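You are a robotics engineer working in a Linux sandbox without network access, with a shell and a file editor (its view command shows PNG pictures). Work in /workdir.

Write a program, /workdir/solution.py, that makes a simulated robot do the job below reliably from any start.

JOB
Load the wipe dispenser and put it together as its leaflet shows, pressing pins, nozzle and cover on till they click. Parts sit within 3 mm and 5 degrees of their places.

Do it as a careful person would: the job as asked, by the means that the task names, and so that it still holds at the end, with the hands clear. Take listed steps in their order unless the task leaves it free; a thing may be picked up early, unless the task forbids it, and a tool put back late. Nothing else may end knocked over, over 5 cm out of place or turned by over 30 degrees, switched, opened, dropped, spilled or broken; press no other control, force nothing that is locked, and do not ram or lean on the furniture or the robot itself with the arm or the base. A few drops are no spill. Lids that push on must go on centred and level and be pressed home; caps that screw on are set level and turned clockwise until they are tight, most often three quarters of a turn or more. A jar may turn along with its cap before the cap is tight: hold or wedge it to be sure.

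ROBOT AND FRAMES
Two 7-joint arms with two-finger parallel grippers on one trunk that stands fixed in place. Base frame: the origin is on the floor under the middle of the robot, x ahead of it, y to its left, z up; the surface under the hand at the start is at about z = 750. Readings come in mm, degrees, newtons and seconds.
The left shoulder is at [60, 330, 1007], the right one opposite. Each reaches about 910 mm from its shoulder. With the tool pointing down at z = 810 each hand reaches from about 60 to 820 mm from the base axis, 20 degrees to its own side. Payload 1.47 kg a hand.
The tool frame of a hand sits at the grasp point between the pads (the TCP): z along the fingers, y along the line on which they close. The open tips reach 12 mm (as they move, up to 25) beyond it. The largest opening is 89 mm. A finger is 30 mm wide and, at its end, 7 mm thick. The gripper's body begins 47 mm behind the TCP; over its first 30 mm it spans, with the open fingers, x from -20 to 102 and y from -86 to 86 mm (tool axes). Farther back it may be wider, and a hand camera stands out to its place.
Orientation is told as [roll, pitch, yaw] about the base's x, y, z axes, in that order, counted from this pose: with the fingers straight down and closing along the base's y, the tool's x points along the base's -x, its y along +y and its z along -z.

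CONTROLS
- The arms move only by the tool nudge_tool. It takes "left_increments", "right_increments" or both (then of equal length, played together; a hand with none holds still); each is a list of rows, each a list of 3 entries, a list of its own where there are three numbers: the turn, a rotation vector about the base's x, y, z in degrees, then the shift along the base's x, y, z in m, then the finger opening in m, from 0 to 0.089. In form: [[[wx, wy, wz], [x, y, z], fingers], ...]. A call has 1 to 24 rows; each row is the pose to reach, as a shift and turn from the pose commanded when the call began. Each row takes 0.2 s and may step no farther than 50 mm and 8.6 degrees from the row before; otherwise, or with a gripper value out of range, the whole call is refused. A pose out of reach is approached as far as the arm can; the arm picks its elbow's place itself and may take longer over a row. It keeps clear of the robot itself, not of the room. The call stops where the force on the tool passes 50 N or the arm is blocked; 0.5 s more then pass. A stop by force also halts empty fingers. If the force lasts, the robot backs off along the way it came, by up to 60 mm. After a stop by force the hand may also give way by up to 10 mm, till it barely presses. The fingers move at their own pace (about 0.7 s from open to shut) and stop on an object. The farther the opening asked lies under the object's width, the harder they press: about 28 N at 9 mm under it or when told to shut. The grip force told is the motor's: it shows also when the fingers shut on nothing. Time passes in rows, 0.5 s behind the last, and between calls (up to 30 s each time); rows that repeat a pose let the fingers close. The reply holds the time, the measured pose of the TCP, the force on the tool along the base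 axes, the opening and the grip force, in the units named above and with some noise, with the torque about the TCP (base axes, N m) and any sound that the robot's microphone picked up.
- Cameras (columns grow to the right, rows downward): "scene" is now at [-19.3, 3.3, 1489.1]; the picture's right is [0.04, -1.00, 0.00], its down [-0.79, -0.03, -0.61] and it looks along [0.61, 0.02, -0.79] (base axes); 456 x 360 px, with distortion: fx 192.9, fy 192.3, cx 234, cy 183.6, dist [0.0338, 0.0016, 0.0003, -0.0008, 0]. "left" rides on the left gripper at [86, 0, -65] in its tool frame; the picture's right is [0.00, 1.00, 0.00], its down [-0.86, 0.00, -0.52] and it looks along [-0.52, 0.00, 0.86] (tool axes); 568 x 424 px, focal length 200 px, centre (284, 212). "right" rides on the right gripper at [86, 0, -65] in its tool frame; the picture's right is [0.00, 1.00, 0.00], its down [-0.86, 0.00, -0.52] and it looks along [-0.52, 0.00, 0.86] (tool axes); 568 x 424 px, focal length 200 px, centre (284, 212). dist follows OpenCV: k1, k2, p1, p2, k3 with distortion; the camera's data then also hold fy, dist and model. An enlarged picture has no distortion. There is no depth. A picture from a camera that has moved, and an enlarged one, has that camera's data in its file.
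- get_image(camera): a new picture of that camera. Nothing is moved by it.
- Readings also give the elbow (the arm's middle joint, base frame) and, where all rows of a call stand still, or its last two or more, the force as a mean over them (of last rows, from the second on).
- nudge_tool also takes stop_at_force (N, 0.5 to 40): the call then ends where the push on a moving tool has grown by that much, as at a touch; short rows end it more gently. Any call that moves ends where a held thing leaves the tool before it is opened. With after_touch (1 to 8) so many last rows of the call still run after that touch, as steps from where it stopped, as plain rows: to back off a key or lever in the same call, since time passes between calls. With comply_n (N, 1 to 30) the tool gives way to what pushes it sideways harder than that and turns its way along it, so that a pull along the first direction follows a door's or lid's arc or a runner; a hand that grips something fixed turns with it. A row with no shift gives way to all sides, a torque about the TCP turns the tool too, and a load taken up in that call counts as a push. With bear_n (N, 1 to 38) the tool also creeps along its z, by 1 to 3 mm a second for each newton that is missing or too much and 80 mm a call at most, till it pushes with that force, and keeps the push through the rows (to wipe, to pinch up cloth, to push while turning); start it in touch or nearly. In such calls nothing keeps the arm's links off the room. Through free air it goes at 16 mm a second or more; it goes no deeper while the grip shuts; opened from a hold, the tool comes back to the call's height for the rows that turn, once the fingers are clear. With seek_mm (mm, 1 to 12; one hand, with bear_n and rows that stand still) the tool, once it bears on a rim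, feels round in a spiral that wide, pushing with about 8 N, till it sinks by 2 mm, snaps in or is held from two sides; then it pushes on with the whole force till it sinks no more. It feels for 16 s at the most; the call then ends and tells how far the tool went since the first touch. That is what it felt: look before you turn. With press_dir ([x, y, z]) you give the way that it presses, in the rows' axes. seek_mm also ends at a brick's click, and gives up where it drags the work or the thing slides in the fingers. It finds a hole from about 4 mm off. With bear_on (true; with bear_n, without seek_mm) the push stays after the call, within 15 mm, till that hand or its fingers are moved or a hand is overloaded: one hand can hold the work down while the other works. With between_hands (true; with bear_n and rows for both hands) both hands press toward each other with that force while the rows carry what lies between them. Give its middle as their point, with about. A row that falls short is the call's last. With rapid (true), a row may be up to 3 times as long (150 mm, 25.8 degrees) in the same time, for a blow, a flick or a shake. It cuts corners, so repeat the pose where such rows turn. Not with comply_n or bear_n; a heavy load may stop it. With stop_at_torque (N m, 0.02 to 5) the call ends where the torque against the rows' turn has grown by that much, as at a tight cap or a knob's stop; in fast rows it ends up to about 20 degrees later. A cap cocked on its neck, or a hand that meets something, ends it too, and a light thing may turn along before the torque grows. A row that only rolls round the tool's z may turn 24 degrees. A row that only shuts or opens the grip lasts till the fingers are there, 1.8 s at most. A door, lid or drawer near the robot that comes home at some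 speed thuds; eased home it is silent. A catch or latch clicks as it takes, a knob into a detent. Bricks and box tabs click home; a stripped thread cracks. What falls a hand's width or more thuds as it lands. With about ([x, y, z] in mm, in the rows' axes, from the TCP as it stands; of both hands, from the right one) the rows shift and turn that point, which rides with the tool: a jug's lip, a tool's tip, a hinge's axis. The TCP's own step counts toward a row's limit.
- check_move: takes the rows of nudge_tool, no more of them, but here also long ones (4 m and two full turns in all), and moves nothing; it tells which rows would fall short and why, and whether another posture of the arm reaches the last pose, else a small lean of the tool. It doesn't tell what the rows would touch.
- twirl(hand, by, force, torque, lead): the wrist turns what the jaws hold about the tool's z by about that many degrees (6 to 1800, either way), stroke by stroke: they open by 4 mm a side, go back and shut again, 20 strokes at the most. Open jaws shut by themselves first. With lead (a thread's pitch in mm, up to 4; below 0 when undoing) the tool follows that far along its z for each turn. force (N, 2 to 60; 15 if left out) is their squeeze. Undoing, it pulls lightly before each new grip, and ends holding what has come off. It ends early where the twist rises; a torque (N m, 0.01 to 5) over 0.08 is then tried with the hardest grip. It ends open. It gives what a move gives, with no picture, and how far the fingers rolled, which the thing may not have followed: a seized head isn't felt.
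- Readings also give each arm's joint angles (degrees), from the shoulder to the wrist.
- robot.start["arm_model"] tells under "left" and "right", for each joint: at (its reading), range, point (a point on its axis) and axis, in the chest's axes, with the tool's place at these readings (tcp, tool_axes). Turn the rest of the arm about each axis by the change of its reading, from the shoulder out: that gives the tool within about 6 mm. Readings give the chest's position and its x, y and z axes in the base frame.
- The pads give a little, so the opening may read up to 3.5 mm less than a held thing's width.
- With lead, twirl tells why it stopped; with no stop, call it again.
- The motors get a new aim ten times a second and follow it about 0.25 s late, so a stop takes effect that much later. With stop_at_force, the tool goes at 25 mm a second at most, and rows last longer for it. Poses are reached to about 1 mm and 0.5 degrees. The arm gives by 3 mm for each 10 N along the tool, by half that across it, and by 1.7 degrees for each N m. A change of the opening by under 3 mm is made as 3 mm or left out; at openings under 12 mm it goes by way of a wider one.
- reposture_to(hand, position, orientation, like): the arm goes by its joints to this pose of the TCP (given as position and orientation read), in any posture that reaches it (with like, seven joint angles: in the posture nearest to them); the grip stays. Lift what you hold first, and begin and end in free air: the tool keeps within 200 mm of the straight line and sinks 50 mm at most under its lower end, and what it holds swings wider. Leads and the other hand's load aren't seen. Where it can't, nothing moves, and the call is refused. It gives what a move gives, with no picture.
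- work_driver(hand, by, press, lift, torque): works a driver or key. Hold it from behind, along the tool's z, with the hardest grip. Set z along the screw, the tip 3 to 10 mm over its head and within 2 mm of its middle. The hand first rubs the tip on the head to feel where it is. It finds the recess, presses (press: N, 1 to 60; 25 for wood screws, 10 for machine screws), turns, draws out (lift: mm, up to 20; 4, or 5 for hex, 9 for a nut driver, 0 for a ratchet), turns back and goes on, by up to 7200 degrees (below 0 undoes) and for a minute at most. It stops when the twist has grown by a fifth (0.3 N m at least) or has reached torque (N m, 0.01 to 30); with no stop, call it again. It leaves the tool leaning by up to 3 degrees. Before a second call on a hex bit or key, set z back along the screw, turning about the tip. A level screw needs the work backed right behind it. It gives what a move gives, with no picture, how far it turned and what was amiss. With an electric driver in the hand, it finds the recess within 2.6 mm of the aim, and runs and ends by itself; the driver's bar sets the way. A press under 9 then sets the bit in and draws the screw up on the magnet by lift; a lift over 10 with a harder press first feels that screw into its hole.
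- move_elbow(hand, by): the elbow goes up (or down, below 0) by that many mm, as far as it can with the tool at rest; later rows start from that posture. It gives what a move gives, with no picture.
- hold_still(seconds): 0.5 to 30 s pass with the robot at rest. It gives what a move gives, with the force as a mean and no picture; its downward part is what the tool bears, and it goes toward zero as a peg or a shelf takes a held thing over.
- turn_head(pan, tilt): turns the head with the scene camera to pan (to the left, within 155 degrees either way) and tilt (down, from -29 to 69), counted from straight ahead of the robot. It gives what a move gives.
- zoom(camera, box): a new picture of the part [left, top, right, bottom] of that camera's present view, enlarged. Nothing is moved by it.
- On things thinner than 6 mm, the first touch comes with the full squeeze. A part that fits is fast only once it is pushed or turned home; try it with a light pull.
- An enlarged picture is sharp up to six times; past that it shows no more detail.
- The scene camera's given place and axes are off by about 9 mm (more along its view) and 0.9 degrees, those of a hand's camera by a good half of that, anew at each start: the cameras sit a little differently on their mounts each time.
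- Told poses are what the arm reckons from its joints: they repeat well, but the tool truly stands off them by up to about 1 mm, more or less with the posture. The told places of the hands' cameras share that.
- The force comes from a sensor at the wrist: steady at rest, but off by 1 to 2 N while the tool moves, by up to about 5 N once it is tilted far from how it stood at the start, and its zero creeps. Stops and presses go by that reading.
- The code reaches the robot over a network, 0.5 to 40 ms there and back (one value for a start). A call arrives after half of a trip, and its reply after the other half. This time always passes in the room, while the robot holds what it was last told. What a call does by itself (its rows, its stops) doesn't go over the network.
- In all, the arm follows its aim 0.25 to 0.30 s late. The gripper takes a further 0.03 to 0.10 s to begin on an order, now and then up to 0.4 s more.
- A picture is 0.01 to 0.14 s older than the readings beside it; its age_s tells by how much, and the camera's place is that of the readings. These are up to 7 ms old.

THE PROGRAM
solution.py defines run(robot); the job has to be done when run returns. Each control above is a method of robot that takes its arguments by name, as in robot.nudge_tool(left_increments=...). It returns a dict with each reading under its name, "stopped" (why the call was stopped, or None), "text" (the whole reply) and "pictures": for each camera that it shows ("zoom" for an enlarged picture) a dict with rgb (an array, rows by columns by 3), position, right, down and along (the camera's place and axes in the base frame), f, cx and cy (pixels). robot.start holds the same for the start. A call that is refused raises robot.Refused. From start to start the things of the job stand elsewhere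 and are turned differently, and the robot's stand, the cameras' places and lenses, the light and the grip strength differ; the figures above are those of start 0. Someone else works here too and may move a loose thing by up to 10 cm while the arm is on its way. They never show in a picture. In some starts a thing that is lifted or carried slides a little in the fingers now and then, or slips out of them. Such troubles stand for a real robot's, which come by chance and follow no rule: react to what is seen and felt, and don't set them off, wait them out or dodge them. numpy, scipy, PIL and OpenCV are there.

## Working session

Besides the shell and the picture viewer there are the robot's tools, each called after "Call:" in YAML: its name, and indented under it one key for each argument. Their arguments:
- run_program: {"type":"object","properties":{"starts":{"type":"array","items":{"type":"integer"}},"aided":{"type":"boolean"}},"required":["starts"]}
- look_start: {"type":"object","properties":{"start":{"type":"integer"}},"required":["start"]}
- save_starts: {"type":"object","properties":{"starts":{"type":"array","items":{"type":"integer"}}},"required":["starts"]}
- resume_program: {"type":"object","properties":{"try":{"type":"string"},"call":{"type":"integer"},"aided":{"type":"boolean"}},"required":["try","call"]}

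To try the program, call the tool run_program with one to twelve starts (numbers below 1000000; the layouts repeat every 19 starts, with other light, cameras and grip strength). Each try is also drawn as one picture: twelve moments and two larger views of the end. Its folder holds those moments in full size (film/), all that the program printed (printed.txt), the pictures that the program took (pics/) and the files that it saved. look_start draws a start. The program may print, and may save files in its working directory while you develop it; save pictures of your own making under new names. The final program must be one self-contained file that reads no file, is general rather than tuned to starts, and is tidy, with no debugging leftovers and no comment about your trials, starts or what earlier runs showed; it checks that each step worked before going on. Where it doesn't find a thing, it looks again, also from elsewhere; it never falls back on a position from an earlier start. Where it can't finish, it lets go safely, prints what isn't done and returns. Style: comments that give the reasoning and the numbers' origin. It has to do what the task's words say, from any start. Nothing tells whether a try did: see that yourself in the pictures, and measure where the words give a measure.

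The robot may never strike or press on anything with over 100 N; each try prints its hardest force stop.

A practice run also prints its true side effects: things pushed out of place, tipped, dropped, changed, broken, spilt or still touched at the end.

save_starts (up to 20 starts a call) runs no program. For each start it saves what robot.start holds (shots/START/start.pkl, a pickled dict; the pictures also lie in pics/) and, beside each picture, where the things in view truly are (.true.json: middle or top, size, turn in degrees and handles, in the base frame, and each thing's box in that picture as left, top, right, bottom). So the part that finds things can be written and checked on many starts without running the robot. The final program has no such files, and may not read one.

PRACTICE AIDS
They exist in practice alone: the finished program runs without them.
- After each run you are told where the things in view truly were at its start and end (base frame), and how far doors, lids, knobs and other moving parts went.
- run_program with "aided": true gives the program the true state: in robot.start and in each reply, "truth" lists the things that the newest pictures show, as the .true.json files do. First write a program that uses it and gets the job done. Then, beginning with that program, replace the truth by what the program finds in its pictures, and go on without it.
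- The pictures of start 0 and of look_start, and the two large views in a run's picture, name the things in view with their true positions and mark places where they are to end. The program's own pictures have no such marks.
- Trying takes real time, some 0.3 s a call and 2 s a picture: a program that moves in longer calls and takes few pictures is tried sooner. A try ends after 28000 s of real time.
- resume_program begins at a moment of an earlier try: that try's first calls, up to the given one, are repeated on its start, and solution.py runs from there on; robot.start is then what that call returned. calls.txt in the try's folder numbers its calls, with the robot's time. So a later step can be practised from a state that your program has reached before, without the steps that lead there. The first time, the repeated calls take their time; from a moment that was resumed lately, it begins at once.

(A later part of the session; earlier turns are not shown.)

Call:
run_program:
  starts: [206,208,209,210,211,212,213,214,215,216,217,218]

```text
start 206: the program ran to its end; ended at 872 s after 586 calls; force stops 0; side effects: none; picture: runs/063_start206/film.png
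truly, at the start (base frame, mm): moisture pad middle [510.0, 275.0, 775.0], turned -90.0 degrees; wipe refill middle [410.0, 248.0, 770.0], turned 114.0 degrees; wipe refill middle [277.0, 350.0, 770.0], turned 51.0 degrees; weight plate middle [269.0, 70.0, 769.0], turned -71.0 degrees; side window middle [405.0, 426.0, 792.0], turned 0.0 degrees; side window middle [405.0, 386.0, 792.0], turned 0.0 degrees; dispenser lid middle [505.0, -248.0, 773.0], turned 127.0 degrees; corner pin middle [342.0, 146.0, 770.0], turned 141.0 degrees; corner pin middle [249.0, -59.0, 770.0], turned 107.0 degrees; corner pin middle [396.0, -274.0, 770.0], turned -23.0 degrees; corner pin middle [430.0, -51.0, 770.0], turned -120.0 degrees; nozzle middle [330.0, -79.0, 770.0], turned -113.0 degrees; nozzle cover middle [280.0, -154.0, 775.0], turned 114.0 degrees; dispenser case middle [450.0, 60.0, 798.0], turned -90.0 degrees; dispenser parts board middle [405.0, 60.0, 764.0], turned -90.0 degrees; dispenser leaflet middle [671.0, 100.0, 883.0], turned -90.0 degrees
truly, at the end (base frame, mm): moisture pad middle [451.0, 59.0, 779.0], turned -90.0 degrees; wipe refill middle [451.0, 59.0, 792.0], turned 90.0 degrees; wipe refill middle [451.0, 60.0, 808.0], turned -90.0 degrees; weight plate middle [450.0, 59.0, 823.0], turned 90.0 degrees; side window middle [414.0, 60.0, 804.0], turned -90.0 degrees; side window middle [487.0, 60.0, 804.0], turned 90.0 degrees; dispenser lid middle [450.0, 60.0, 839.0], turned -90.0 degrees; corner pin middle [422.0, -15.0, 838.0], turned 56.0 degrees; corner pin middle [480.0, -15.0, 838.0], turned -22.0 degrees; corner pin middle [479.0, 135.0, 837.0], turned -88.0 degrees; corner pin middle [421.0, 135.0, 838.0], turned -30.0 degrees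; nozzle middle [450.0, 60.0, 851.0], turned -80.0 degrees; nozzle cover middle [450.0, 60.0, 863.0], turned 109.0 degrees; dispenser case middle [450.0, 60.0, 798.0], turned -90.0 degrees; dispenser parts board middle [405.0, 60.0, 764.0], turned -90.0 degrees
truly, parts that move: navy bottle lid turns from 0 (shut) to 150 (open) degrees: -0 at the start, -0 to -0 on the way, -0 at the end
In place: moisture pad.
In place: wipe refill.
In place: wipe refill.
In place: weight plate.
In place: side window.
In place: side window.
In place: lid.
In place: corner pin.
In place: corner pin.
In place: corner pin.
In place: corner pin.
In place: nozzle.
In place: nozzle cover.
The dispenser is loaded and put together.

start 208: the program ran to its end; ended at 867 s after 612 calls; force stops 1, the hardest at 50 N; side effects: none; picture: runs/063_start208/film.png
truly, at the start (base frame, mm): moisture pad middle [660.0, 175.0, 775.0], turned -90.0 degrees; wipe refill middle [458.0, 121.0, 770.0], turned 61.0 degrees; wipe refill middle [461.0, 280.0, 770.0], turned -114.0 degrees; weight plate middle [422.0, -49.0, 769.0], turned 124.0 degrees; side window middle [555.0, 326.0, 792.0], turned 0.0 degrees; side window middle [555.0, 286.0, 792.0], turned 0.0 degrees; dispenser lid middle [650.0, -265.0, 773.0], turned -90.0 degrees; corner pin middle [510.0, -421.0, 770.0], turned -82.0 degrees; corner pin middle [430.0, -142.0, 770.0], turned 140.0 degrees; corner pin middle [507.0, -169.0, 770.0], turned -144.0 degrees; corner pin middle [373.0, -380.0, 758.0], turned -176.0 degrees; nozzle middle [537.0, -380.0, 770.0], turned -2.0 degrees; nozzle cover middle [448.0, -351.0, 775.0], turned -117.0 degrees; dispenser case middle [600.0, -40.0, 798.0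], turned -90.0 degrees; dispenser parts board middle [555.0, -40.0, 764.0], turned -90.0 degrees
truly, at the end (base frame, mm): moisture pad middle [602.0, -41.0, 779.0], turned -90.0 degrees; wipe refill middle [601.0, -40.0, 792.0], turned 90.0 degrees; wipe refill middle [601.0, -40.0, 808.0], turned -90.0 degrees; weight plate middle [601.0, -40.0, 823.0], turned 90.0 degrees; side window middle [637.0, -40.0, 804.0], turned -90.0 degrees; side window middle [564.0, -39.0, 804.0], turned -90.0 degrees; dispenser lid middle [601.0, -40.0, 839.0], turned 90.0 degrees; corner pin middle [572.0, 35.0, 838.0], turned 161.0 degrees; corner pin middle [629.0, -115.0, 838.0], turned -67.0 degrees; corner pin middle [630.0, 35.0, 837.0], turned 76.0 degrees; corner pin middle [571.0, -115.0, 838.0], turned 7.0 degrees; nozzle middle [601.0, -40.0, 851.0], turned 165.0 degrees; nozzle cover middle [601.0, -40.0, 863.0], turned -62.0 degrees
In place: moisture pad.
In place: wipe refill.
In place: wipe refill.
In place: weight plate.
In place: side window.
In place: side window.
In place: lid.
In place: corner pin.
In place: corner pin.
In place: corner pin.
In place: corner pin.
In place: nozzle.
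In place: nozzle cover.
The dispenser is loaded and put together.

start 209: the program ran to its end; ended at 37 s after 35 calls; force stops 0; side effects: none; picture: runs/063_start209/film.png
truly, at the start (base frame, mm): moisture pad middle [660.0, 225.0, 775.0], turned -90.0 degrees; wipe refill middle [567.0, 189.0, 770.0], turned 68.0 degrees; wipe refill middle [461.0, 248.0, 770.0], turned 91.0 degrees; weight plate middle [447.0, 62.0, 769.0], turned -80.0 degrees; side window middle [555.0, 376.0, 792.0], turned 0.0 degrees; side window middle [555.0, 336.0, 792.0], turned 0.0 degrees; dispenser lid middle [665.0, -280.0, 773.0], turned 127.0 degrees; corner pin middle [585.0, -122.0, 770.0], turned 21.0 degrees; corner pin middle [492.0, -208.0, 770.0], turned -105.0 degrees; corner pin middle [460.0, -155.0, 770.0], turned 113.0 degrees; corner pin middle [485.0, -95.0, 770.0], turned 27.0 degrees; nozzle middle [398.0, -121.0, 770.0], turned 172.0 degrees; nozzle cover middle [488.0, -286.0, 775.0], turned -179.0 degrees; dispenser case middle [600.0, 10.0, 798.0], turned -90.0 degrees; dispenser parts board middle [555.0, 10.0, 764.0], turned -90.0 degrees
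truly, at the end (base frame, mm): moisture pad middle [660.0, 225.0, 775.0], turned -90.0 degrees; wipe refill middle [567.0, 189.0, 770.0], turned 68.0 degrees; wipe refill middle [461.0, 248.0, 770.0], turned 91.0 degrees; weight plate middle [447.0, 62.0, 769.0], turned -80.0 degrees; side window middle [555.0, 376.0, 792.0], turned 0.0 degrees; side window middle [555.0, 336.0, 792.0], turned 0.0 degrees; dispenser lid middle [665.0, -280.0, 773.0], turned 127.0 degrees; corner pin middle [585.0, -122.0, 770.0], turned 21.0 degrees; corner pin middle [492.0, -208.0, 770.0], turned -105.0 degrees; corner pin middle [460.0, -155.0, 770.0], turned 113.0 degrees; corner pin middle [485.0, -95.0, 770.0], turned 27.0 degrees; nozzle middle [398.0, -121.0, 770.0], turned 172.0 degrees; nozzle cover middle [488.0, -286.0, 775.0], turned -179.0 degrees; dispenser case middle [600.0, 10.0, 798.0], turned -90.0 degrees; dispenser parts board middle [555.0, 10.0, 764.0], turned -90.0 degrees
Setback: no free way for the right arm.
Setback: no free way for the right arm.
Setback: no free way for the right arm.
Setback: no free way for the right arm.
Setback: no free way for the right arm.
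Setback: no free way for the right arm.
Setback: no free way for the right arm.
Setback: no free way for the right arm.
Setback: no free way for the right arm.
Setback: no free way for the right arm.
Setback: no free way for the right arm.
Setback: no free way for the right arm.
Stopped: no free way for the right arm. Not done: moisture pad, wipe refill, wipe refill, weight plate, side window, side window, lid, corner pin, corner pin, corner pin, corner pin, nozzle, nozzle cover
Setback: no free way for the right arm.
Setback: no free way for the right arm.
Setback: no free way for the right arm.
Setback: no free way for the right arm.
Setback: no free way for the right arm.
Setback: no free way for the right arm.
Setback: no free way for the right arm.
Setback: no free way for the right arm.
Setback: no free way for the right arm.
Setback: no free way for the right arm.
Setback: no free way for the right arm.
Setback: no free way for the right arm.
The hands are not parked: no free way for the right arm.

start 210: the program ran to its end; ended at 800 s after 564 calls; force stops 0; side effects: none; picture: runs/063_start210/film.png
truly, at the start (base frame, mm): moisture pad middle [660.0, 175.0, 775.0], turned -90.0 degrees; wipe refill middle [433.0, 149.0, 770.0], turned -85.0 degrees; wipe refill middle [450.0, 293.0, 770.0], turned 0.0 degrees; weight plate middle [477.0, -46.0, 769.0], turned -122.0 degrees; side window middle [555.0, 326.0, 792.0], turned 0.0 degrees; side window middle [555.0, 286.0, 792.0], turned 0.0 degrees; dispenser lid middle [671.0, -336.0, 773.0], turned -123.0 degrees; corner pin middle [460.0, 62.0, 770.0], turned 73.0 degrees; corner pin middle [442.0, -269.0, 770.0], turned -80.0 degrees; corner pin middle [583.0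, -172.0, 770.0], turned 43.0 degrees; corner pin middle [506.0, -424.0, 770.0], turned -115.0 degrees; nozzle middle [403.0, -188.0, 770.0], turned -16.0 degrees; nozzle cover middle [426.0, -391.0, 775.0], turned 32.0 degrees; dispenser case middle [600.0, -40.0, 798.0], turned -90.0 degrees; dispenser parts board middle [555.0, -40.0, 764.0], turned -90.0 degrees; dispenser leaflet middle [821.0, 0.0, 883.0], turned -90.0 degrees
truly, at the end (base frame, mm): moisture pad middle [601.0, -40.0, 779.0], turned 90.0 degrees; wipe refill middle [601.0, -38.0, 792.0], turned 90.0 degrees; wipe refill middle [601.0, -39.0, 808.0], turned -90.0 degrees; weight plate middle [601.0, -40.0, 823.0], turned 90.0 degrees; side window middle [637.0, -42.0, 804.0], turned 90.0 degrees; side window middle [564.0, -42.0, 804.0], turned -90.0 degrees; dispenser lid middle [600.0, -42.0, 839.0], turned -90.0 degrees; corner pin middle [629.0, 34.0, 838.0], turned 61.0 degrees; corner pin middle [572.0, -116.0, 838.0], turned -106.0 degrees; corner pin middle [571.0, 34.0, 838.0], turned -47.0 degrees; corner pin middle [630.0, -116.0, 837.0], turned -61.0 degrees; nozzle middle [600.0, -42.0, 851.0], turned -32.0 degrees; nozzle cover middle [600.0, -42.0, 863.0], turned -7.0 degrees
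truly, parts that move: navy bottle lid turns from 0 (shut) to 150 (open) degrees: -0 at the start, -0 to -0 on the way, -0 at the end
Setback: the moisture pad slipped out of the fingers.
In place: moisture pad.
In place: wipe refill.
In place: wipe refill.
In place: weight plate.
In place: side window.
In place: side window.
In place: lid.
In place: corner pin.
In place: corner pin.
In place: corner pin.
In place: corner pin.
In place: nozzle.
In place: nozzle cover.
The dispenser is loaded and put together.

start 211: the program ran to its end; ended at 751 s after 498 calls; force stops 0; side effects: none; picture: runs/063_start211/film.png
truly, at the start (base frame, mm): moisture pad middle [560.0, 225.0, 775.0], turned -90.0 degrees; wipe refill middle [451.0, 231.0, 770.0], turned -70.0 degrees; wipe refill middle [308.0, 251.0, 770.0], turned -98.0 degrees; weight plate middle [365.0, -206.0, 769.0], turned 8.0 degrees; side window middle [455.0, 376.0, 792.0], turned 0.0 degrees; side window middle [455.0, 336.0, 792.0], turned 0.0 degrees; dispenser lid middle [579.0, -267.0, 773.0], turned -117.0 degrees; corner pin middle [286.0, -129.0, 763.0], turned -95.0 degrees; corner pin middle [397.0, -327.0, 770.0], turned -10.0 degrees; corner pin middle [483.0, -377.0, 770.0], turned -4.0 degrees; corner pin middle [479.0, -229.0, 770.0], turned -71.0 degrees; nozzle middle [286.0, 138.0, 765.0], turned -81.0 degrees; nozzle cover middle [319.0, -340.0, 775.0], turned -61.0 degrees; dispenser case middle [500.0, 10.0, 798.0], turned -90.0 degrees; dispenser parts board middle [455.0, 10.0, 764.0], turned -90.0 degrees; wet wipes pack middle [776.0, -479.0, 768.0]
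truly, at the end (base frame, mm): moisture pad middle [501.0, 5.0, 779.0], turned 88.0 degrees; wipe refill middle [501.0, 7.0, 792.0], turned 88.0 degrees; wipe refill middle [500.0, 7.0, 808.0], turned 88.0 degrees; weight plate middle [501.0, 4.0, 823.0], turned 86.0 degrees; side window middle [465.0, 8.0, 804.0], turned -92.0 degrees; side window middle [539.0, 5.0, 804.0], turned -92.0 degrees; dispenser lid middle [501.0, 7.0, 842.0], turned -90.0 degrees; corner pin middle [286.0, -129.0, 763.0], turned -95.0 degrees; corner pin middle [397.0, -327.0, 770.0], turned -10.0 degrees; corner pin middle [528.0, -70.0, 847.0], turned -43.0 degrees; corner pin middle [479.0, -229.0, 770.0], turned -71.0 degrees; nozzle middle [286.0, 138.0, 765.0], turned -79.0 degrees; nozzle cover middle [319.0, -340.0, 775.0], turned -61.0 degrees
truly, parts that move: navy bottle lid turns from 0 (shut) to 150 (open) degrees: -0 at the start, -0 to -0 on the way, -0 at the end
In place: moisture pad.
In place: wipe refill.
In place: wipe refill.
In place: weight plate.
In place: side window.
In place: side window.
In place: lid.
Setback: the corner pin slipped out of the fingers.
Setback: the corner pin does not sit right.
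Setback: the corner pin does not sit right.
Setback: the corner pin is not where it was.
Setback: the corner pin is not where it was.
Setback: the corner pin is not where it was.
Setback: the corner pin is not where it was.
Setback: the corner pin is not where it was.
Setback: the corner pin is not where it was.
Setback: the corner pin is not where it was.
Setback: the corner pin is not where it was.
Setback: the corner pin is not where it was.
Stopped: the corner pin is not where it was. Not done: corner pin, corner pin, corner pin, corner pin, nozzle, nozzle cover

start 212: the program ran to its end; ended at 834 s after 588 calls; force stops 0; side effects: none; picture: runs/063_start212/film.png
truly, at the start (base frame, mm): moisture pad middle [560.0, 175.0, 775.0], turned -90.0 degrees; wipe refill middle [335.0, 313.0, 770.0], turned 40.0 degrees; wipe refill middle [345.0, 130.0, 770.0], turned -14.0 degrees; weight plate middle [344.0, -142.0, 769.0], turned 24.0 degrees; side window middle [455.0, 326.0, 792.0], turned 0.0 degrees; side window middle [455.0, 286.0, 792.0], turned 0.0 degrees; dispenser lid middle [525.0, -242.0, 773.0], turned -95.0 degrees; corner pin middle [345.0, -27.0, 770.0], turned 129.0 degrees; corner pin middle [295.0, -355.0, 770.0], turned 85.0 degrees; corner pin middle [387.0, -233.0, 770.0], turned 117.0 degrees; corner pin middle [468.0, -408.0, 770.0], turned 119.0 degrees; nozzle middle [321.0, -253.0, 770.0], turned 146.0 degrees; nozzle cover middle [408.0, -405.0, 775.0], turned -128.0 degrees; dispenser case middle [500.0, -40.0, 798.0], turned -90.0 degrees; dispenser parts board middle [455.0, -40.0, 764.0], turned -90.0 degrees; dispenser leaflet middle [721.0, 0.0, 883.0], turned -90.0 degrees
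truly, at the end (base frame, mm): moisture pad middle [501.0, -41.0, 779.0], turned 90.0 degrees; wipe refill middle [500.0, -40.0, 792.0], turned -90.0 degrees; wipe refill middle [501.0, -41.0, 808.0], turned 90.0 degrees; weight plate middle [501.0, -40.0, 823.0], turned -90.0 degrees; side window middle [537.0, -39.0, 804.0], turned -90.0 degrees; side window middle [464.0, -40.0, 804.0], turned -90.0 degrees; dispenser lid middle [500.0, -40.0, 839.0], turned -90.0 degrees; corner pin middle [471.0, 35.0, 838.0], turned 91.0 degrees; corner pin middle [471.0, -115.0, 838.0], turned 54.0 degrees; corner pin middle [529.0, -115.0, 838.0], turned -36.0 degrees; corner pin middle [529.0, 35.0, 838.0], turned -49.0 degrees; nozzle middle [500.0, -40.0, 851.0], turned -74.0 degrees; nozzle cover middle [500.0, -40.0, 863.0], turned 32.0 degrees; dispenser case middle [500.0, -40.0, 798.0], turned -90.0 degrees; dispenser parts board middle [455.0, -40.0, 764.0], turned -90.0 degrees
truly, parts that move: navy bottle lid turns from 0 (shut) to 150 (open) degrees: -0 at the start, -0 to -0 on the way, -0 at the end
In place: moisture pad.
In place: wipe refill.
In place: wipe refill.
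In place: weight plate.
In place: side window.
In place: side window.
In place: lid.
In place: corner pin.
In place: corner pin.
In place: corner pin.
In place: corner pin.
In place: nozzle.
In place: nozzle cover.
The dispenser is loaded and put together.

start 213: the program ran to its end; ended at 1043 s after 712 calls; force stops 0; side effects: none; picture: runs/063_start213/film.png
truly, at the start (base frame, mm): moisture pad middle [560.0, 175.0, 775.0], turned -90.0 degrees; wipe refill middle [474.0, 134.0, 770.0], turned -93.0 degrees; wipe refill middle [373.0, 164.0, 770.0], turned 89.0 degrees; weight plate middle [354.0, -94.0, 769.0], turned 113.0 degrees; side window middle [455.0, 326.0, 792.0], turned 0.0 degrees; side window middle [455.0, 286.0, 792.0], turned 0.0 degrees; dispenser lid middle [550.0, -265.0, 773.0], turned -90.0 degrees; corner pin middle [307.0, -229.0, 770.0], turned 120.0 degrees; corner pin middle [505.0, -376.0, 770.0], turned 54.0 degrees; corner pin middle [483.0, -153.0, 770.0], turned 30.0 degrees; corner pin middle [355.0, -347.0, 770.0], turned -121.0 degrees; nozzle middle [317.0, -292.0, 770.0], turned 34.0 degrees; nozzle cover middle [331.0, -407.0, 775.0], turned 132.0 degrees; dispenser case middle [500.0, -40.0, 798.0], turned -90.0 degrees; dispenser parts board middle [455.0, -40.0, 764.0], turned -90.0 degrees; dispenser leaflet middle [721.0, 0.0, 883.0], turned -90.0 degrees
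truly, at the end (base frame, mm): moisture pad middle [501.0, -40.0, 779.0], turned -90.0 degrees; wipe refill middle [501.0, -40.0, 792.0], turned -90.0 degrees; wipe refill middle [501.0, -39.0, 808.0], turned -90.0 degrees; weight plate middle [500.0, -41.0, 823.0], turned 90.0 degrees; side window middle [537.0, -40.0, 804.0], turned -90.0 degrees; side window middle [464.0, -40.0, 804.0], turned -90.0 degrees; dispenser lid middle [500.0, -40.0, 839.0], turned -90.0 degrees; corner pin middle [529.0, 35.0, 838.0], turned 63.0 degrees; corner pin middle [472.0, -115.0, 838.0], turned -89.0 degrees; corner pin middle [471.0, 35.0, 837.0], turned 48.0 degrees; corner pin middle [530.0, -115.0, 838.0], turned -146.0 degrees; nozzle cover middle [500.0, -40.0, 863.0], turned 123.0 degrees; dispenser case middle [500.0, -40.0, 798.0], turned -90.0 degrees; dispenser parts board middle [455.0, -40.0, 764.0], turned -90.0 degrees
Setback: the moisture pad slipped out of the fingers.
In place: moisture pad.
In place: wipe refill.
In place: wipe refill.
Setback: the weight plate is not where it was.
In place: weight plate.
In place: side window.
In place: side window.
In place: lid.
Setback: the corner pin slipped out of the fingers.
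In place: corner pin.
In place: corner pin.
In place: corner pin.
In place: corner pin.
In place: nozzle.
Setback: the nozzle cover slipped out of the fingers.
Setback: the right arm fell short by 11 mm.
In place: nozzle cover.
The dispenser is loaded and put together.

start 214: the program ran to its end; ended at 1045 s after 701 calls; force stops 0; side effects: none; picture: runs/063_start214/film.png
truly, at the start (base frame, mm): moisture pad middle [710.0, 325.0, 775.0], turned -90.0 degrees; wipe refill middle [610.0, 325.0, 770.0], turned -90.0 degrees; wipe refill middle [488.0, 375.0, 770.0], turned 6.0 degrees; weight plate middle [533.0, 190.0, 769.0], turned 1.0 degrees; side window middle [605.0, 476.0, 792.0], turned 0.0 degrees; side window middle [605.0, 436.0, 792.0], turned 0.0 degrees; dispenser lid middle [700.0, -115.0, 773.0], turned -90.0 degrees; corner pin middle [572.0, -98.0, 770.0], turned -117.0 degrees; corner pin middle [460.0, -123.0, 770.0], turned -55.0 degrees; corner pin middle [553.0, -63.0, 770.0], turned -150.0 degrees; corner pin middle [627.0, -224.0, 770.0], turned 167.0 degrees; nozzle middle [522.0, -141.0, 770.0], turned -7.0 degrees; nozzle cover middle [547.0, -207.0, 775.0], turned 10.0 degrees; dispenser case middle [650.0, 110.0, 798.0], turned -90.0 degrees; dispenser parts board middle [605.0, 110.0, 764.0], turned -90.0 degrees
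truly, at the end (base frame, mm): moisture pad middle [650.0, 111.0, 779.0], turned -90.0 degrees; wipe refill middle [650.0, 111.0, 792.0], turned 90.0 degrees; wipe refill middle [651.0, 111.0, 808.0], turned 90.0 degrees; weight plate middle [651.0, 111.0, 823.0], turned 90.0 degrees; side window middle [613.0, 113.0, 804.0], turned 90.0 degrees; side window middle [686.0, 113.0, 804.0], turned -90.0 degrees; dispenser lid middle [649.0, 112.0, 839.0], turned -91.0 degrees; corner pin middle [621.0, 188.0, 837.0], turned 45.0 degrees; corner pin middle [620.0, 38.0, 838.0], turned -119.0 degrees; corner pin middle [679.0, 187.0, 838.0], turned 100.0 degrees; corner pin middle [678.0, 37.0, 837.0], turned -79.0 degrees; nozzle middle [649.0, 112.0, 851.0], turned 34.0 degrees; nozzle cover middle [649.0, 112.0, 863.0], turned -66.0 degrees
In place: moisture pad.
In place: wipe refill.
In place: wipe refill.
In place: weight plate.
In place: side window.
Setback: the side window slipped out of the fingers.
Setback: the side window is not where it was.
In place: side window.
In place: lid.
In place: corner pin.
Setback: no grasp on the corner pin holds good at a close look.
In place: corner pin.
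In place: corner pin.
Setback: the corner pin lies where the fingers do not fit.
In place: corner pin.
In place: nozzle.
In place: nozzle cover.
The dispenser is loaded and put together.

start 215: the program ran to its end; ended at 853 s after 591 calls; force stops 0; side effects: none; picture: runs/063_start215/film.png
truly, at the start (base frame, mm): moisture pad middle [660.0, 175.0, 775.0], turned -90.0 degrees; wipe refill middle [560.0, 175.0, 770.0], turned -90.0 degrees; wipe refill middle [451.0, 75.0, 770.0], turned -158.0 degrees; weight plate middle [437.0, -77.0, 769.0], turned -153.0 degrees; side window middle [555.0, 326.0, 792.0], turned 0.0 degrees; side window middle [555.0, 286.0, 792.0], turned 0.0 degrees; dispenser lid middle [649.0, -365.0, 773.0], turned 178.0 degrees; corner pin middle [600.0, 88.0, 770.0], turned -54.0 degrees; corner pin middle [504.0, -196.0, 770.0], turned 148.0 degrees; corner pin middle [437.0, -239.0, 770.0], turned -33.0 degrees; corner pin middle [523.0, -372.0, 770.0], turned 94.0 degrees; nozzle middle [405.0, -186.0, 770.0], turned -147.0 degrees; nozzle cover middle [451.0, -357.0, 775.0], turned 82.0 degrees; dispenser case middle [600.0, -40.0, 798.0], turned -90.0 degrees; dispenser parts board middle [555.0, -40.0, 764.0], turned -90.0 degrees
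truly, at the end (base frame, mm): moisture pad middle [600.0, -40.0, 779.0], turned -90.0 degrees; wipe refill middle [601.0, -40.0, 792.0], turned -90.0 degrees; wipe refill middle [601.0, -41.0, 808.0], turned -90.0 degrees; weight plate middle [601.0, -40.0, 823.0], turned -90.0 degrees; side window middle [637.0, -40.0, 804.0], turned 90.0 degrees; side window middle [564.0, -40.0, 804.0], turned -90.0 degrees; dispenser lid middle [600.0, -41.0, 839.0], turned -90.0 degrees; corner pin middle [629.0, 35.0, 838.0], turned 71.0 degrees; corner pin middle [571.0, 35.0, 837.0], turned 149.0 degrees; corner pin middle [629.0, -115.0, 838.0], turned -82.0 degrees; corner pin middle [571.0, -115.0, 838.0], turned -146.0 degrees; nozzle middle [600.0, -41.0, 851.0], turned -68.0 degrees; nozzle cover middle [600.0, -41.0, 863.0], turned 90.0 degrees
truly, parts that move: navy bottle lid turns from 0 (shut) to 150 (open) degrees: -0 at the start, -0 to -0 on the way, -0 at the end
In place: moisture pad.
In place: wipe refill.
In place: wipe refill.
In place: weight plate.
In place: side window.
In place: side window.
In place: lid.
In place: corner pin.
In place: corner pin.
In place: corner pin.
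In place: corner pin.
Setback: the nozzle is not where it was.
In place: nozzle.
In place: nozzle cover.
The dispenser is loaded and put together.

start 216: the program ran to its end; ended at 808 s after 553 calls; force stops 0; side effects: none; picture: runs/063_start216/film.png
truly, at the start (base frame, mm): moisture pad middle [560.0, 225.0, 775.0], turned -90.0 degrees; wipe refill middle [478.0, 178.0, 770.0], turned 102.0 degrees; wipe refill middle [340.0, 296.0, 770.0], turned 66.0 degrees; weight plate middle [353.0, 41.0, 769.0], turned -132.0 degrees; side window middle [455.0, 376.0, 792.0], turned 0.0 degrees; side window middle [455.0, 336.0, 792.0], turned 0.0 degrees; dispenser lid middle [550.0, -215.0, 773.0], turned -90.0 degrees; corner pin middle [463.0, -372.0, 770.0], turned 60.0 degrees; corner pin middle [335.0, -268.0, 770.0], turned -142.0 degrees; corner pin middle [375.0, -89.0, 770.0], turned 131.0 degrees; corner pin middle [315.0, -227.0, 770.0], turned 102.0 degrees; nozzle middle [390.0, -168.0, 770.0], turned 45.0 degrees; nozzle cover middle [404.0, -372.0, 775.0], turned -7.0 degrees; dispenser case middle [500.0, 10.0, 798.0], turned -90.0 degrees; dispenser parts board middle [455.0, 10.0, 764.0], turned -90.0 degrees; dispenser leaflet middle [721.0, 50.0, 883.0], turned -90.0 degrees
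truly, at the end (base frame, mm): moisture pad middle [501.0, 10.0, 779.0], turned -90.0 degrees; wipe refill middle [501.0, 9.0, 792.0], turned 90.0 degrees; wipe refill middle [501.0, 10.0, 808.0], turned 90.0 degrees; weight plate middle [501.0, 10.0, 823.0], turned -90.0 degrees; side window middle [464.0, 10.0, 804.0], turned -90.0 degrees; side window middle [537.0, 10.0, 804.0], turned -90.0 degrees; dispenser lid middle [500.0, 10.0, 839.0], turned 90.0 degrees; corner pin middle [472.0, -65.0, 838.0], turned 31.0 degrees; corner pin middle [530.0, 85.0, 838.0], turned 76.0 degrees; corner pin middle [530.0, -65.0, 838.0], turned -30.0 degrees; corner pin middle [472.0, 85.0, 837.0], turned -59.0 degrees; nozzle middle [500.0, 10.0, 851.0], turned 73.0 degrees; nozzle cover middle [500.0, 10.0, 863.0], turned -68.0 degrees; dispenser case middle [501.0, 10.0, 798.0], turned -90.0 degrees
In place: moisture pad.
In place: wipe refill.
In place: wipe refill.
In place: weight plate.
In place: side window.
In place: side window.
In place: lid.
In place: corner pin.
In place: corner pin.
In place: corner pin.
In place: corner pin.
In place: nozzle.
In place: nozzle cover.
The dispenser is loaded and put together.

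start 217: the program ran to its end; ended at 811 s after 575 calls; force stops 0; side effects: none; picture: runs/063_start217/film.png
truly, at the start (base frame, mm): moisture pad middle [560.0, 175.0, 775.0], turned -90.0 degrees; wipe refill middle [460.0, 175.0, 770.0], turned -90.0 degrees; wipe refill middle [324.0, 265.0, 770.0], turned 68.0 degrees; weight plate middle [291.0, -109.0, 768.0], turned 88.0 degrees; side window middle [455.0, 326.0, 792.0], turned 0.0 degrees; side window middle [455.0, 286.0, 792.0], turned 0.0 degrees; dispenser lid middle [550.0, -265.0, 773.0], turned -90.0 degrees; corner pin middle [423.0, 4.0, 770.0], turned -59.0 degrees; corner pin middle [418.0, -235.0, 770.0], turned -144.0 degrees; corner pin middle [402.0, -307.0, 770.0], turned -47.0 degrees; corner pin middle [348.0, -183.0, 770.0], turned -114.0 degrees; nozzle middle [403.0, -144.0, 770.0], turned 114.0 degrees; nozzle cover middle [473.0, -402.0, 775.0], turned -66.0 degrees; dispenser case middle [500.0, -40.0, 798.0], turned -90.0 degrees; dispenser parts board middle [455.0, -40.0, 764.0], turned -90.0 degrees; dispenser leaflet middle [721.0, 0.0, 883.0], turned -90.0 degrees
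truly, at the end (base frame, mm): moisture pad middle [501.0, -40.0, 779.0], turned -90.0 degrees; wipe refill middle [501.0, -40.0, 792.0], turned -90.0 degrees; wipe refill middle [501.0, -40.0, 808.0], turned 90.0 degrees; weight plate middle [501.0, -40.0, 823.0], turned 90.0 degrees; side window middle [537.0, -40.0, 804.0], turned -90.0 degrees; side window middle [464.0, -40.0, 804.0], turned -90.0 degrees; dispenser lid middle [501.0, -40.0, 839.0], turned 90.0 degrees; corner pin middle [529.0, -115.0, 838.0], turned 49.0 degrees; corner pin middle [471.0, -115.0, 838.0], turned -86.0 degrees; corner pin middle [472.0, 35.0, 837.0], turned 125.0 degrees; corner pin middle [530.0, 35.0, 838.0], turned 71.0 degrees; nozzle middle [501.0, -40.0, 851.0], turned 70.0 degrees; nozzle cover middle [501.0, -40.0, 863.0], turned 70.0 degrees; dispenser case middle [501.0, -40.0, 798.0], turned -90.0 degrees; dispenser parts board middle [455.0, -40.0, 764.0], turned -90.0 degrees
truly, parts that move: navy bottle lid turns from 0 (shut) to 150 (open) degrees: -0 at the start, -0 to -0 on the way, -0 at the end
In place: moisture pad.
In place: wipe refill.
In place: wipe refill.
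In place: weight plate.
In place: side window.
In place: side window.
In place: lid.
In place: corner pin.
In place: corner pin.
In place: corner pin.
In place: corner pin.
In place: nozzle.
In place: nozzle cover.
The dispenser is loaded and put together.

start 218: the program ran to its end; ended at 955 s after 616 calls; force stops 0; side effects: none; picture: runs/063_start218/film.png
truly, at the start (base frame, mm): moisture pad middle [510.0, 225.0, 775.0], turned -90.0 degrees; wipe refill middle [410.0, 225.0, 770.0], turned -90.0 degrees; wipe refill middle [287.0, 232.0, 770.0], turned 59.0 degrees; weight plate middle [336.0, 11.0, 769.0], turned -113.0 degrees; side window middle [405.0, 376.0, 792.0], turned 0.0 degrees; side window middle [405.0, 336.0, 792.0], turned 0.0 degrees; dispenser lid middle [500.0, -215.0, 773.0], turned -90.0 degrees; corner pin middle [296.0, -316.0, 770.0], turned -157.0 degrees; corner pin middle [364.0, -107.0, 770.0], turned -61.0 degrees; corner pin middle [430.0, -157.0, 770.0], turned -87.0 degrees; corner pin middle [384.0, -369.0, 770.0], turned -145.0 degrees; nozzle middle [232.0, -261.0, 764.0], turned 139.0 degrees; nozzle cover middle [236.0, -133.0, 772.0], turned 101.0 degrees; dispenser case middle [450.0, 10.0, 798.0], turned -90.0 degrees; dispenser parts board middle [405.0, 10.0, 764.0], turned -90.0 degrees; dispenser leaflet middle [671.0, 50.0, 883.0], turned -90.0 degrees
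truly, at the end (base frame, mm): moisture pad middle [451.0, 9.0, 779.0], turned -90.0 degrees; wipe refill middle [451.0, 9.0, 792.0], turned 90.0 degrees; wipe refill middle [451.0, 9.0, 808.0], turned -90.0 degrees; weight plate middle [451.0, 10.0, 823.0], turned -90.0 degrees; side window middle [414.0, 9.0, 804.0], turned -90.0 degrees; side window middle [488.0, 10.0, 804.0], turned -90.0 degrees; dispenser lid middle [450.0, 10.0, 839.0], turned -90.0 degrees; corner pin middle [479.0, 85.0, 838.0], turned -64.0 degrees; corner pin middle [480.0, -65.0, 838.0], turned 86.0 degrees; corner pin middle [422.0, -65.0, 838.0], turned 89.0 degrees; nozzle cover middle [450.0, 10.0, 863.0], turned -2.0 degrees; dispenser case middle [451.0, 10.0, 798.0], turned -90.0 degrees; dispenser parts board middle [405.0, 10.0, 764.0], turned -90.0 degrees; wet wipe middle [678.0, -236.0, 759.0], its own corners [[690.0, -217.0, 756.0], [725.0, -195.0, 753.0], [630.0, -283.0, 772.0], [638.0, -295.0, 750.0]], 27% lying open
In place: moisture pad.
In place: wipe refill.
In place: wipe refill.
In place: weight plate.
In place: side window.
In place: side window.
In place: lid.
In place: corner pin.
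In place: corner pin.
In place: corner pin.
In place: corner pin.
In place: nozzle.
In place: nozzle cover.
The dispenser is loaded and put together.
```

```bash
cd /workdir && ls runs/063_start209 runs/063_start209/pics | head -40 && cut -c1-260 runs/063_start209/calls.txt
```

```text
runs/063_start209:
calls.txt
film
film.png
pics
printed.txt
solution.py

runs/063_start209/pics:
000_left.json
000_left.png
000_right.json
000_right.png
000_scene.json
000_scene.png
1 5.2 s reposture_to
2 6.4 s nudge_tool
3 7.2 s nudge_tool
4 8.4 s nudge_tool
5 9.2 s nudge_tool
6 10.4 s nudge_tool
7 11.2 s nudge_tool
8 12.4 s nudge_tool
9 13.2 s nudge_tool
10 14.4 s nudge_tool
11 15.2 s nudge_tool
12 16.4 s nudge_tool
13 17.2 s nudge_tool
14 18.4 s nudge_tool
15 19.2 s nudge_tool
16 20.4 s nudge_tool
17 21.2 s nudge_tool
18 22.4 s nudge_tool
19 23.2 s nudge_tool
20 24.4 s nudge_tool
21 25.2 s nudge_tool
22 26.4 s nudge_tool
23 27.2 s nudge_tool
24 28.4 s nudge_tool
25 29.2 s nudge_tool
26 30.0 s nudge_tool
27 30.8 s nudge_tool
28 31.6 s nudge_tool
29 32.4 s nudge_tool
30 33.2 s nudge_tool
31 34.0 s nudge_tool
32 34.8 s nudge_tool
33 35.6 s nudge_tool
34 36.4 s nudge_tool
35 37.2 s nudge_tool
```

View /workdir/runs/063_start209/film.png

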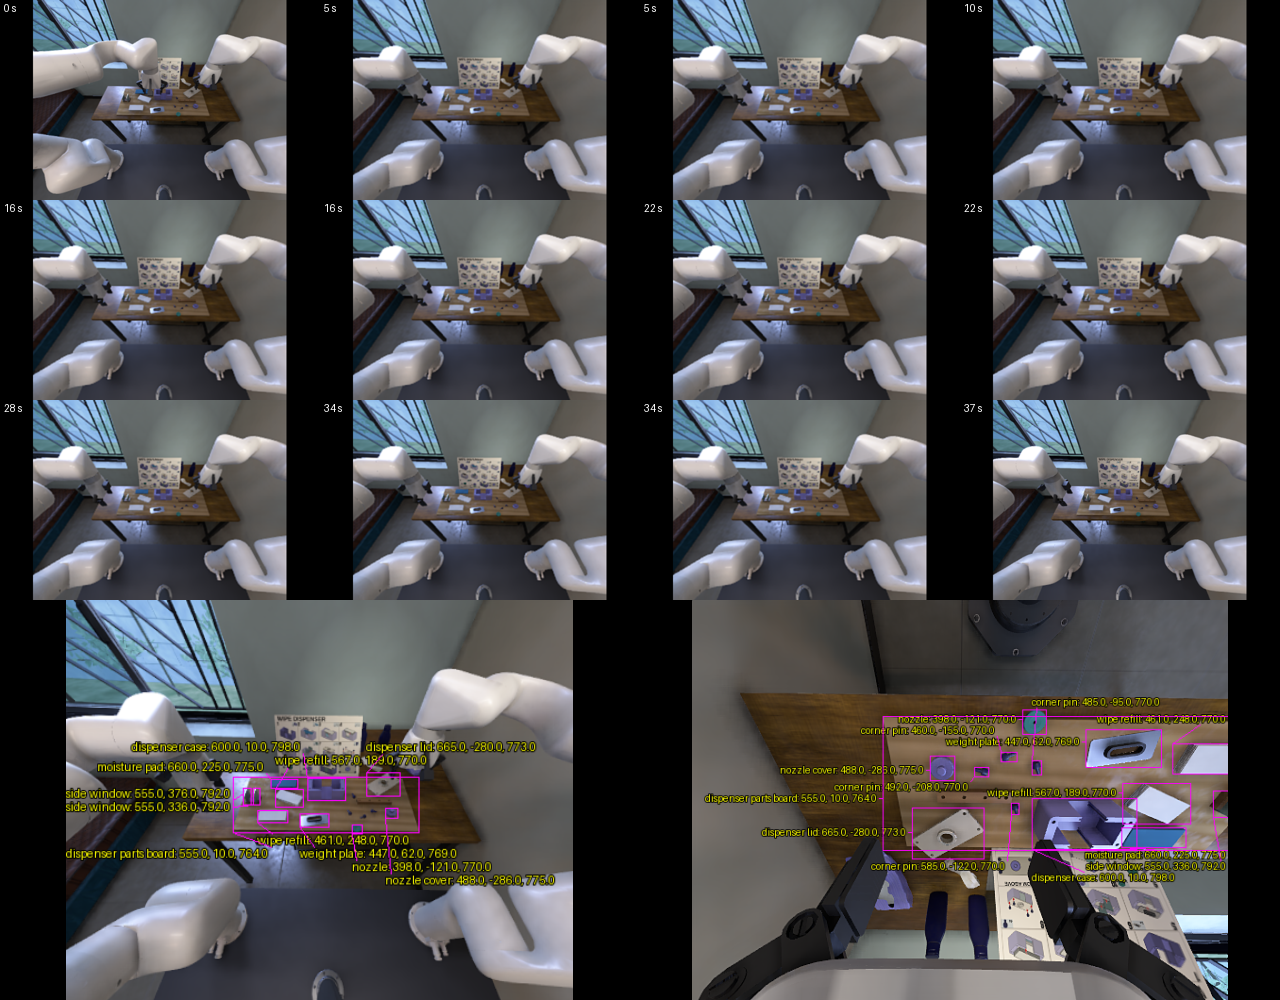

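View /workdir/runs/063_start211/film.png

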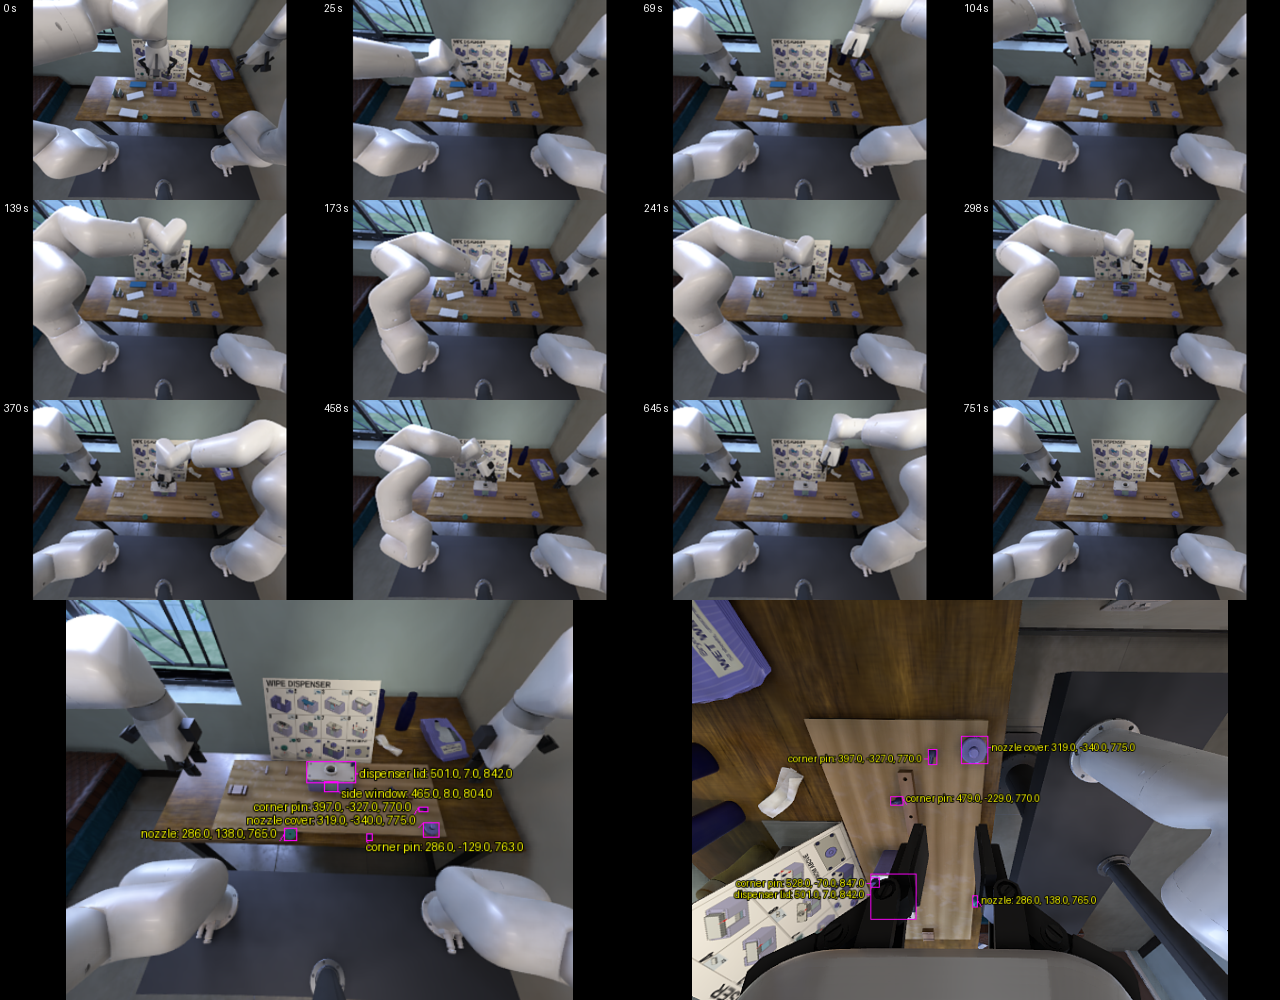

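```bash
cd /workdir && cat runs/063_start209/pics/000_right.json | head -30; ls shots | tr '\n' ' '; cat dev_head.py | head -120; cat x_run.py x_quiet.py
```

```text
{"position": [347.0, -251.1, 1123.9], "right": [0.0011, 1.0, 0.0008], "down": [0.8566, -0.0013, 0.516], "along": [0.516, 0.0001, -0.8566], "f": 199.8, "cx": 284.0, "cy": 212.0, "age_s": 0.113}0 1 10 11 12 13 14 15 16 17 18 2 3 4 5 6 7 8 9 import pickle, time, sys, traceback
SHOTS=[]; TRUTH={}; T0=time.time(); VERBOSE=True
import warnings; warnings.simplefilter('ignore')
def fmt(T): return '[%s | %s]'%(' '.join('%.1f'%v for v in T[:3,3]),' '.join('%.1f'%v for v in Rotation.from_matrix(T[:3,:3]).as_euler('xyz',degrees=True)))
NCALL=[0]; LOG=open('log.txt','w') if __name__!='lib' else sys.stdout
def log(*a):
    print('%4d'%NCALL[0],*[fmt(x) if isinstance(x,np.ndarray) and x.shape==(4,4) else (np.round(x,2) if isinstance(x,(float,np.ndarray)) else x) for x in a],flush=True,file=LOG)
def trace(arm,n,opt):
    NCALL[0]+=1
    if VERBOSE or arm.stopped:
        extra=[l for l in arm.text.split('\n') if 'sound' in l.lower() or 'heard' in l.lower() or 'click' in l.lower()]
        log('     .',arm.side[0],n,opt or '',arm.tool@DOWN,'F',arm.force,'w',arm.opening,arm.squeeze,'q',arm.joints.round().astype(int).tolist(),(arm.stopped or '')[:110],*extra)
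def keep(shot,reply):
    NCALL[0]+=1
    p=reply['pictures']['zoom']
    shot.n=len(SHOTS)
    SHOTS.append(dict(jpg=cv2.imencode('.png',p['rgb'])[1],f=p['f'],cx=p['cx'],cy=p['cy'],side=shot.arm.side,tool=shot.tool,opening=shot.arm.opening,mount=shot.arm.mount,truth=reply.get('truth'),call=NCALL[0],marks=[],screens=[(s.name,T) for s,T in shot.screens]))
    if reply.get('truth'): TRUTH['last']=reply['truth']
def mark(shot,shape,T,q=None):
    if hasattr(shot,'n'): SHOTS[shot.n]['marks'].append((shape.name,T,q)); SHOTS[shot.n]['mount']=shot.arm.mount
def dump(extra=None): pickle.dump(dict(shots=SHOTS,hunts=HUNTS,extra=extra),open('shots.pkl','wb'))
def hunted(scene,shape,shots,point,T,share):
    HUNTS.append(dict(shape=shape.name,shots=[s.n for s in shots],point=point,T=T,share=share,board=scene.board,parts=[(p.shape.name,p.pose,p.holder is not None) for p in scene.parts],call=NCALL[0]))
    if T is not None:
        for s in shots: mark(s,shape,T,share)
HUNTS=[]
def save(job,k):
    sc=job.scene
    st=dict(arms=[dict(mount=a.mount,aim=a.aim,order=a.order) for a in job.arms],board=sc.board,
        parts=[(p.shape.name,p.local,p.holder is not None) for p in sc.parts],active=sc.active and sc.active.side,k=k,ncall=NCALL[0],start={x:v for x,v in START[0].items() if x!='truth'} if k<=0 else None)
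    pickle.dump(st,open('state%02d.pkl'%k,'wb'))
    log('STATE',k)
START=[None]
def restore(robot,path,k):
    st=pickle.load(open(f'{path}/state{k:02d}.pkl','rb')); first=pickle.load(open(f'{path}/state00.pkl','rb'))['start']
    class R: start=first; Refused=robot.Refused
    job=Job(R); now=robot.hold_still(seconds=0.5); START[0]=first; sc=job.scene
    SH={v.name:v for v in globals().values() if isinstance(v,Shape)}
    for a,d in zip(job.arms,st['arms']): a.robot=robot; a.note(now); a.__dict__.update(d); a.aim=a.aim if norm(offset(a.aim,a.tool)[0])<3 else a.tool
    sc.board=st['board']
    for n,T,inside in st['parts']:
        p=Part(SH[n],T); sc.parts.append(p)
        if n=='case': sc.case=p
        if inside: p.holder=sc.case
        if inside and n=='lid': sc.lid=p
    sc.active={a.side:a for a in job.arms}.get(st['active']); NCALL[0]=st['ncall']+1
    job.todo=job.todo[max(k,0):]
    return job
RESUME=None; LAST=13
def hook(job,k): pass
def run(robot):
    job=None
    try:
        if RESUME: job=restore(robot,*RESUME)
        else:
            START[0]=robot.start; job=Job(robot)
            job.persist(job.eyes.prepare); save(job,-1)
        if not RESUME or RESUME[1]<0: job.persist(job.secure)
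        while 13-len(job.todo)<LAST:
            save(job,13-len(job.todo)); hook(job,13-len(job.todo)); job.persist(job.step)
        save(job,LAST)
        job.persist(job.withdraw)
        print('DONE')
    except Exception as e: traceback.print_exc(file=LOG); print('FAILED at',job and 13-len(job.todo),repr(e)[:100])
    log('real',time.time()-T0); dump()
_print=print
def print(*a,**k):
    if 'file' in k or not str(a[0]).startswith(('In place','Setback')): _print(*a,**k)
```

Call:
save_starts:
  starts: [209]

```text
shots/209: start.pkl, pics/000_scene.true.json, pics/000_right.true.json, pics/000_left.true.json
```

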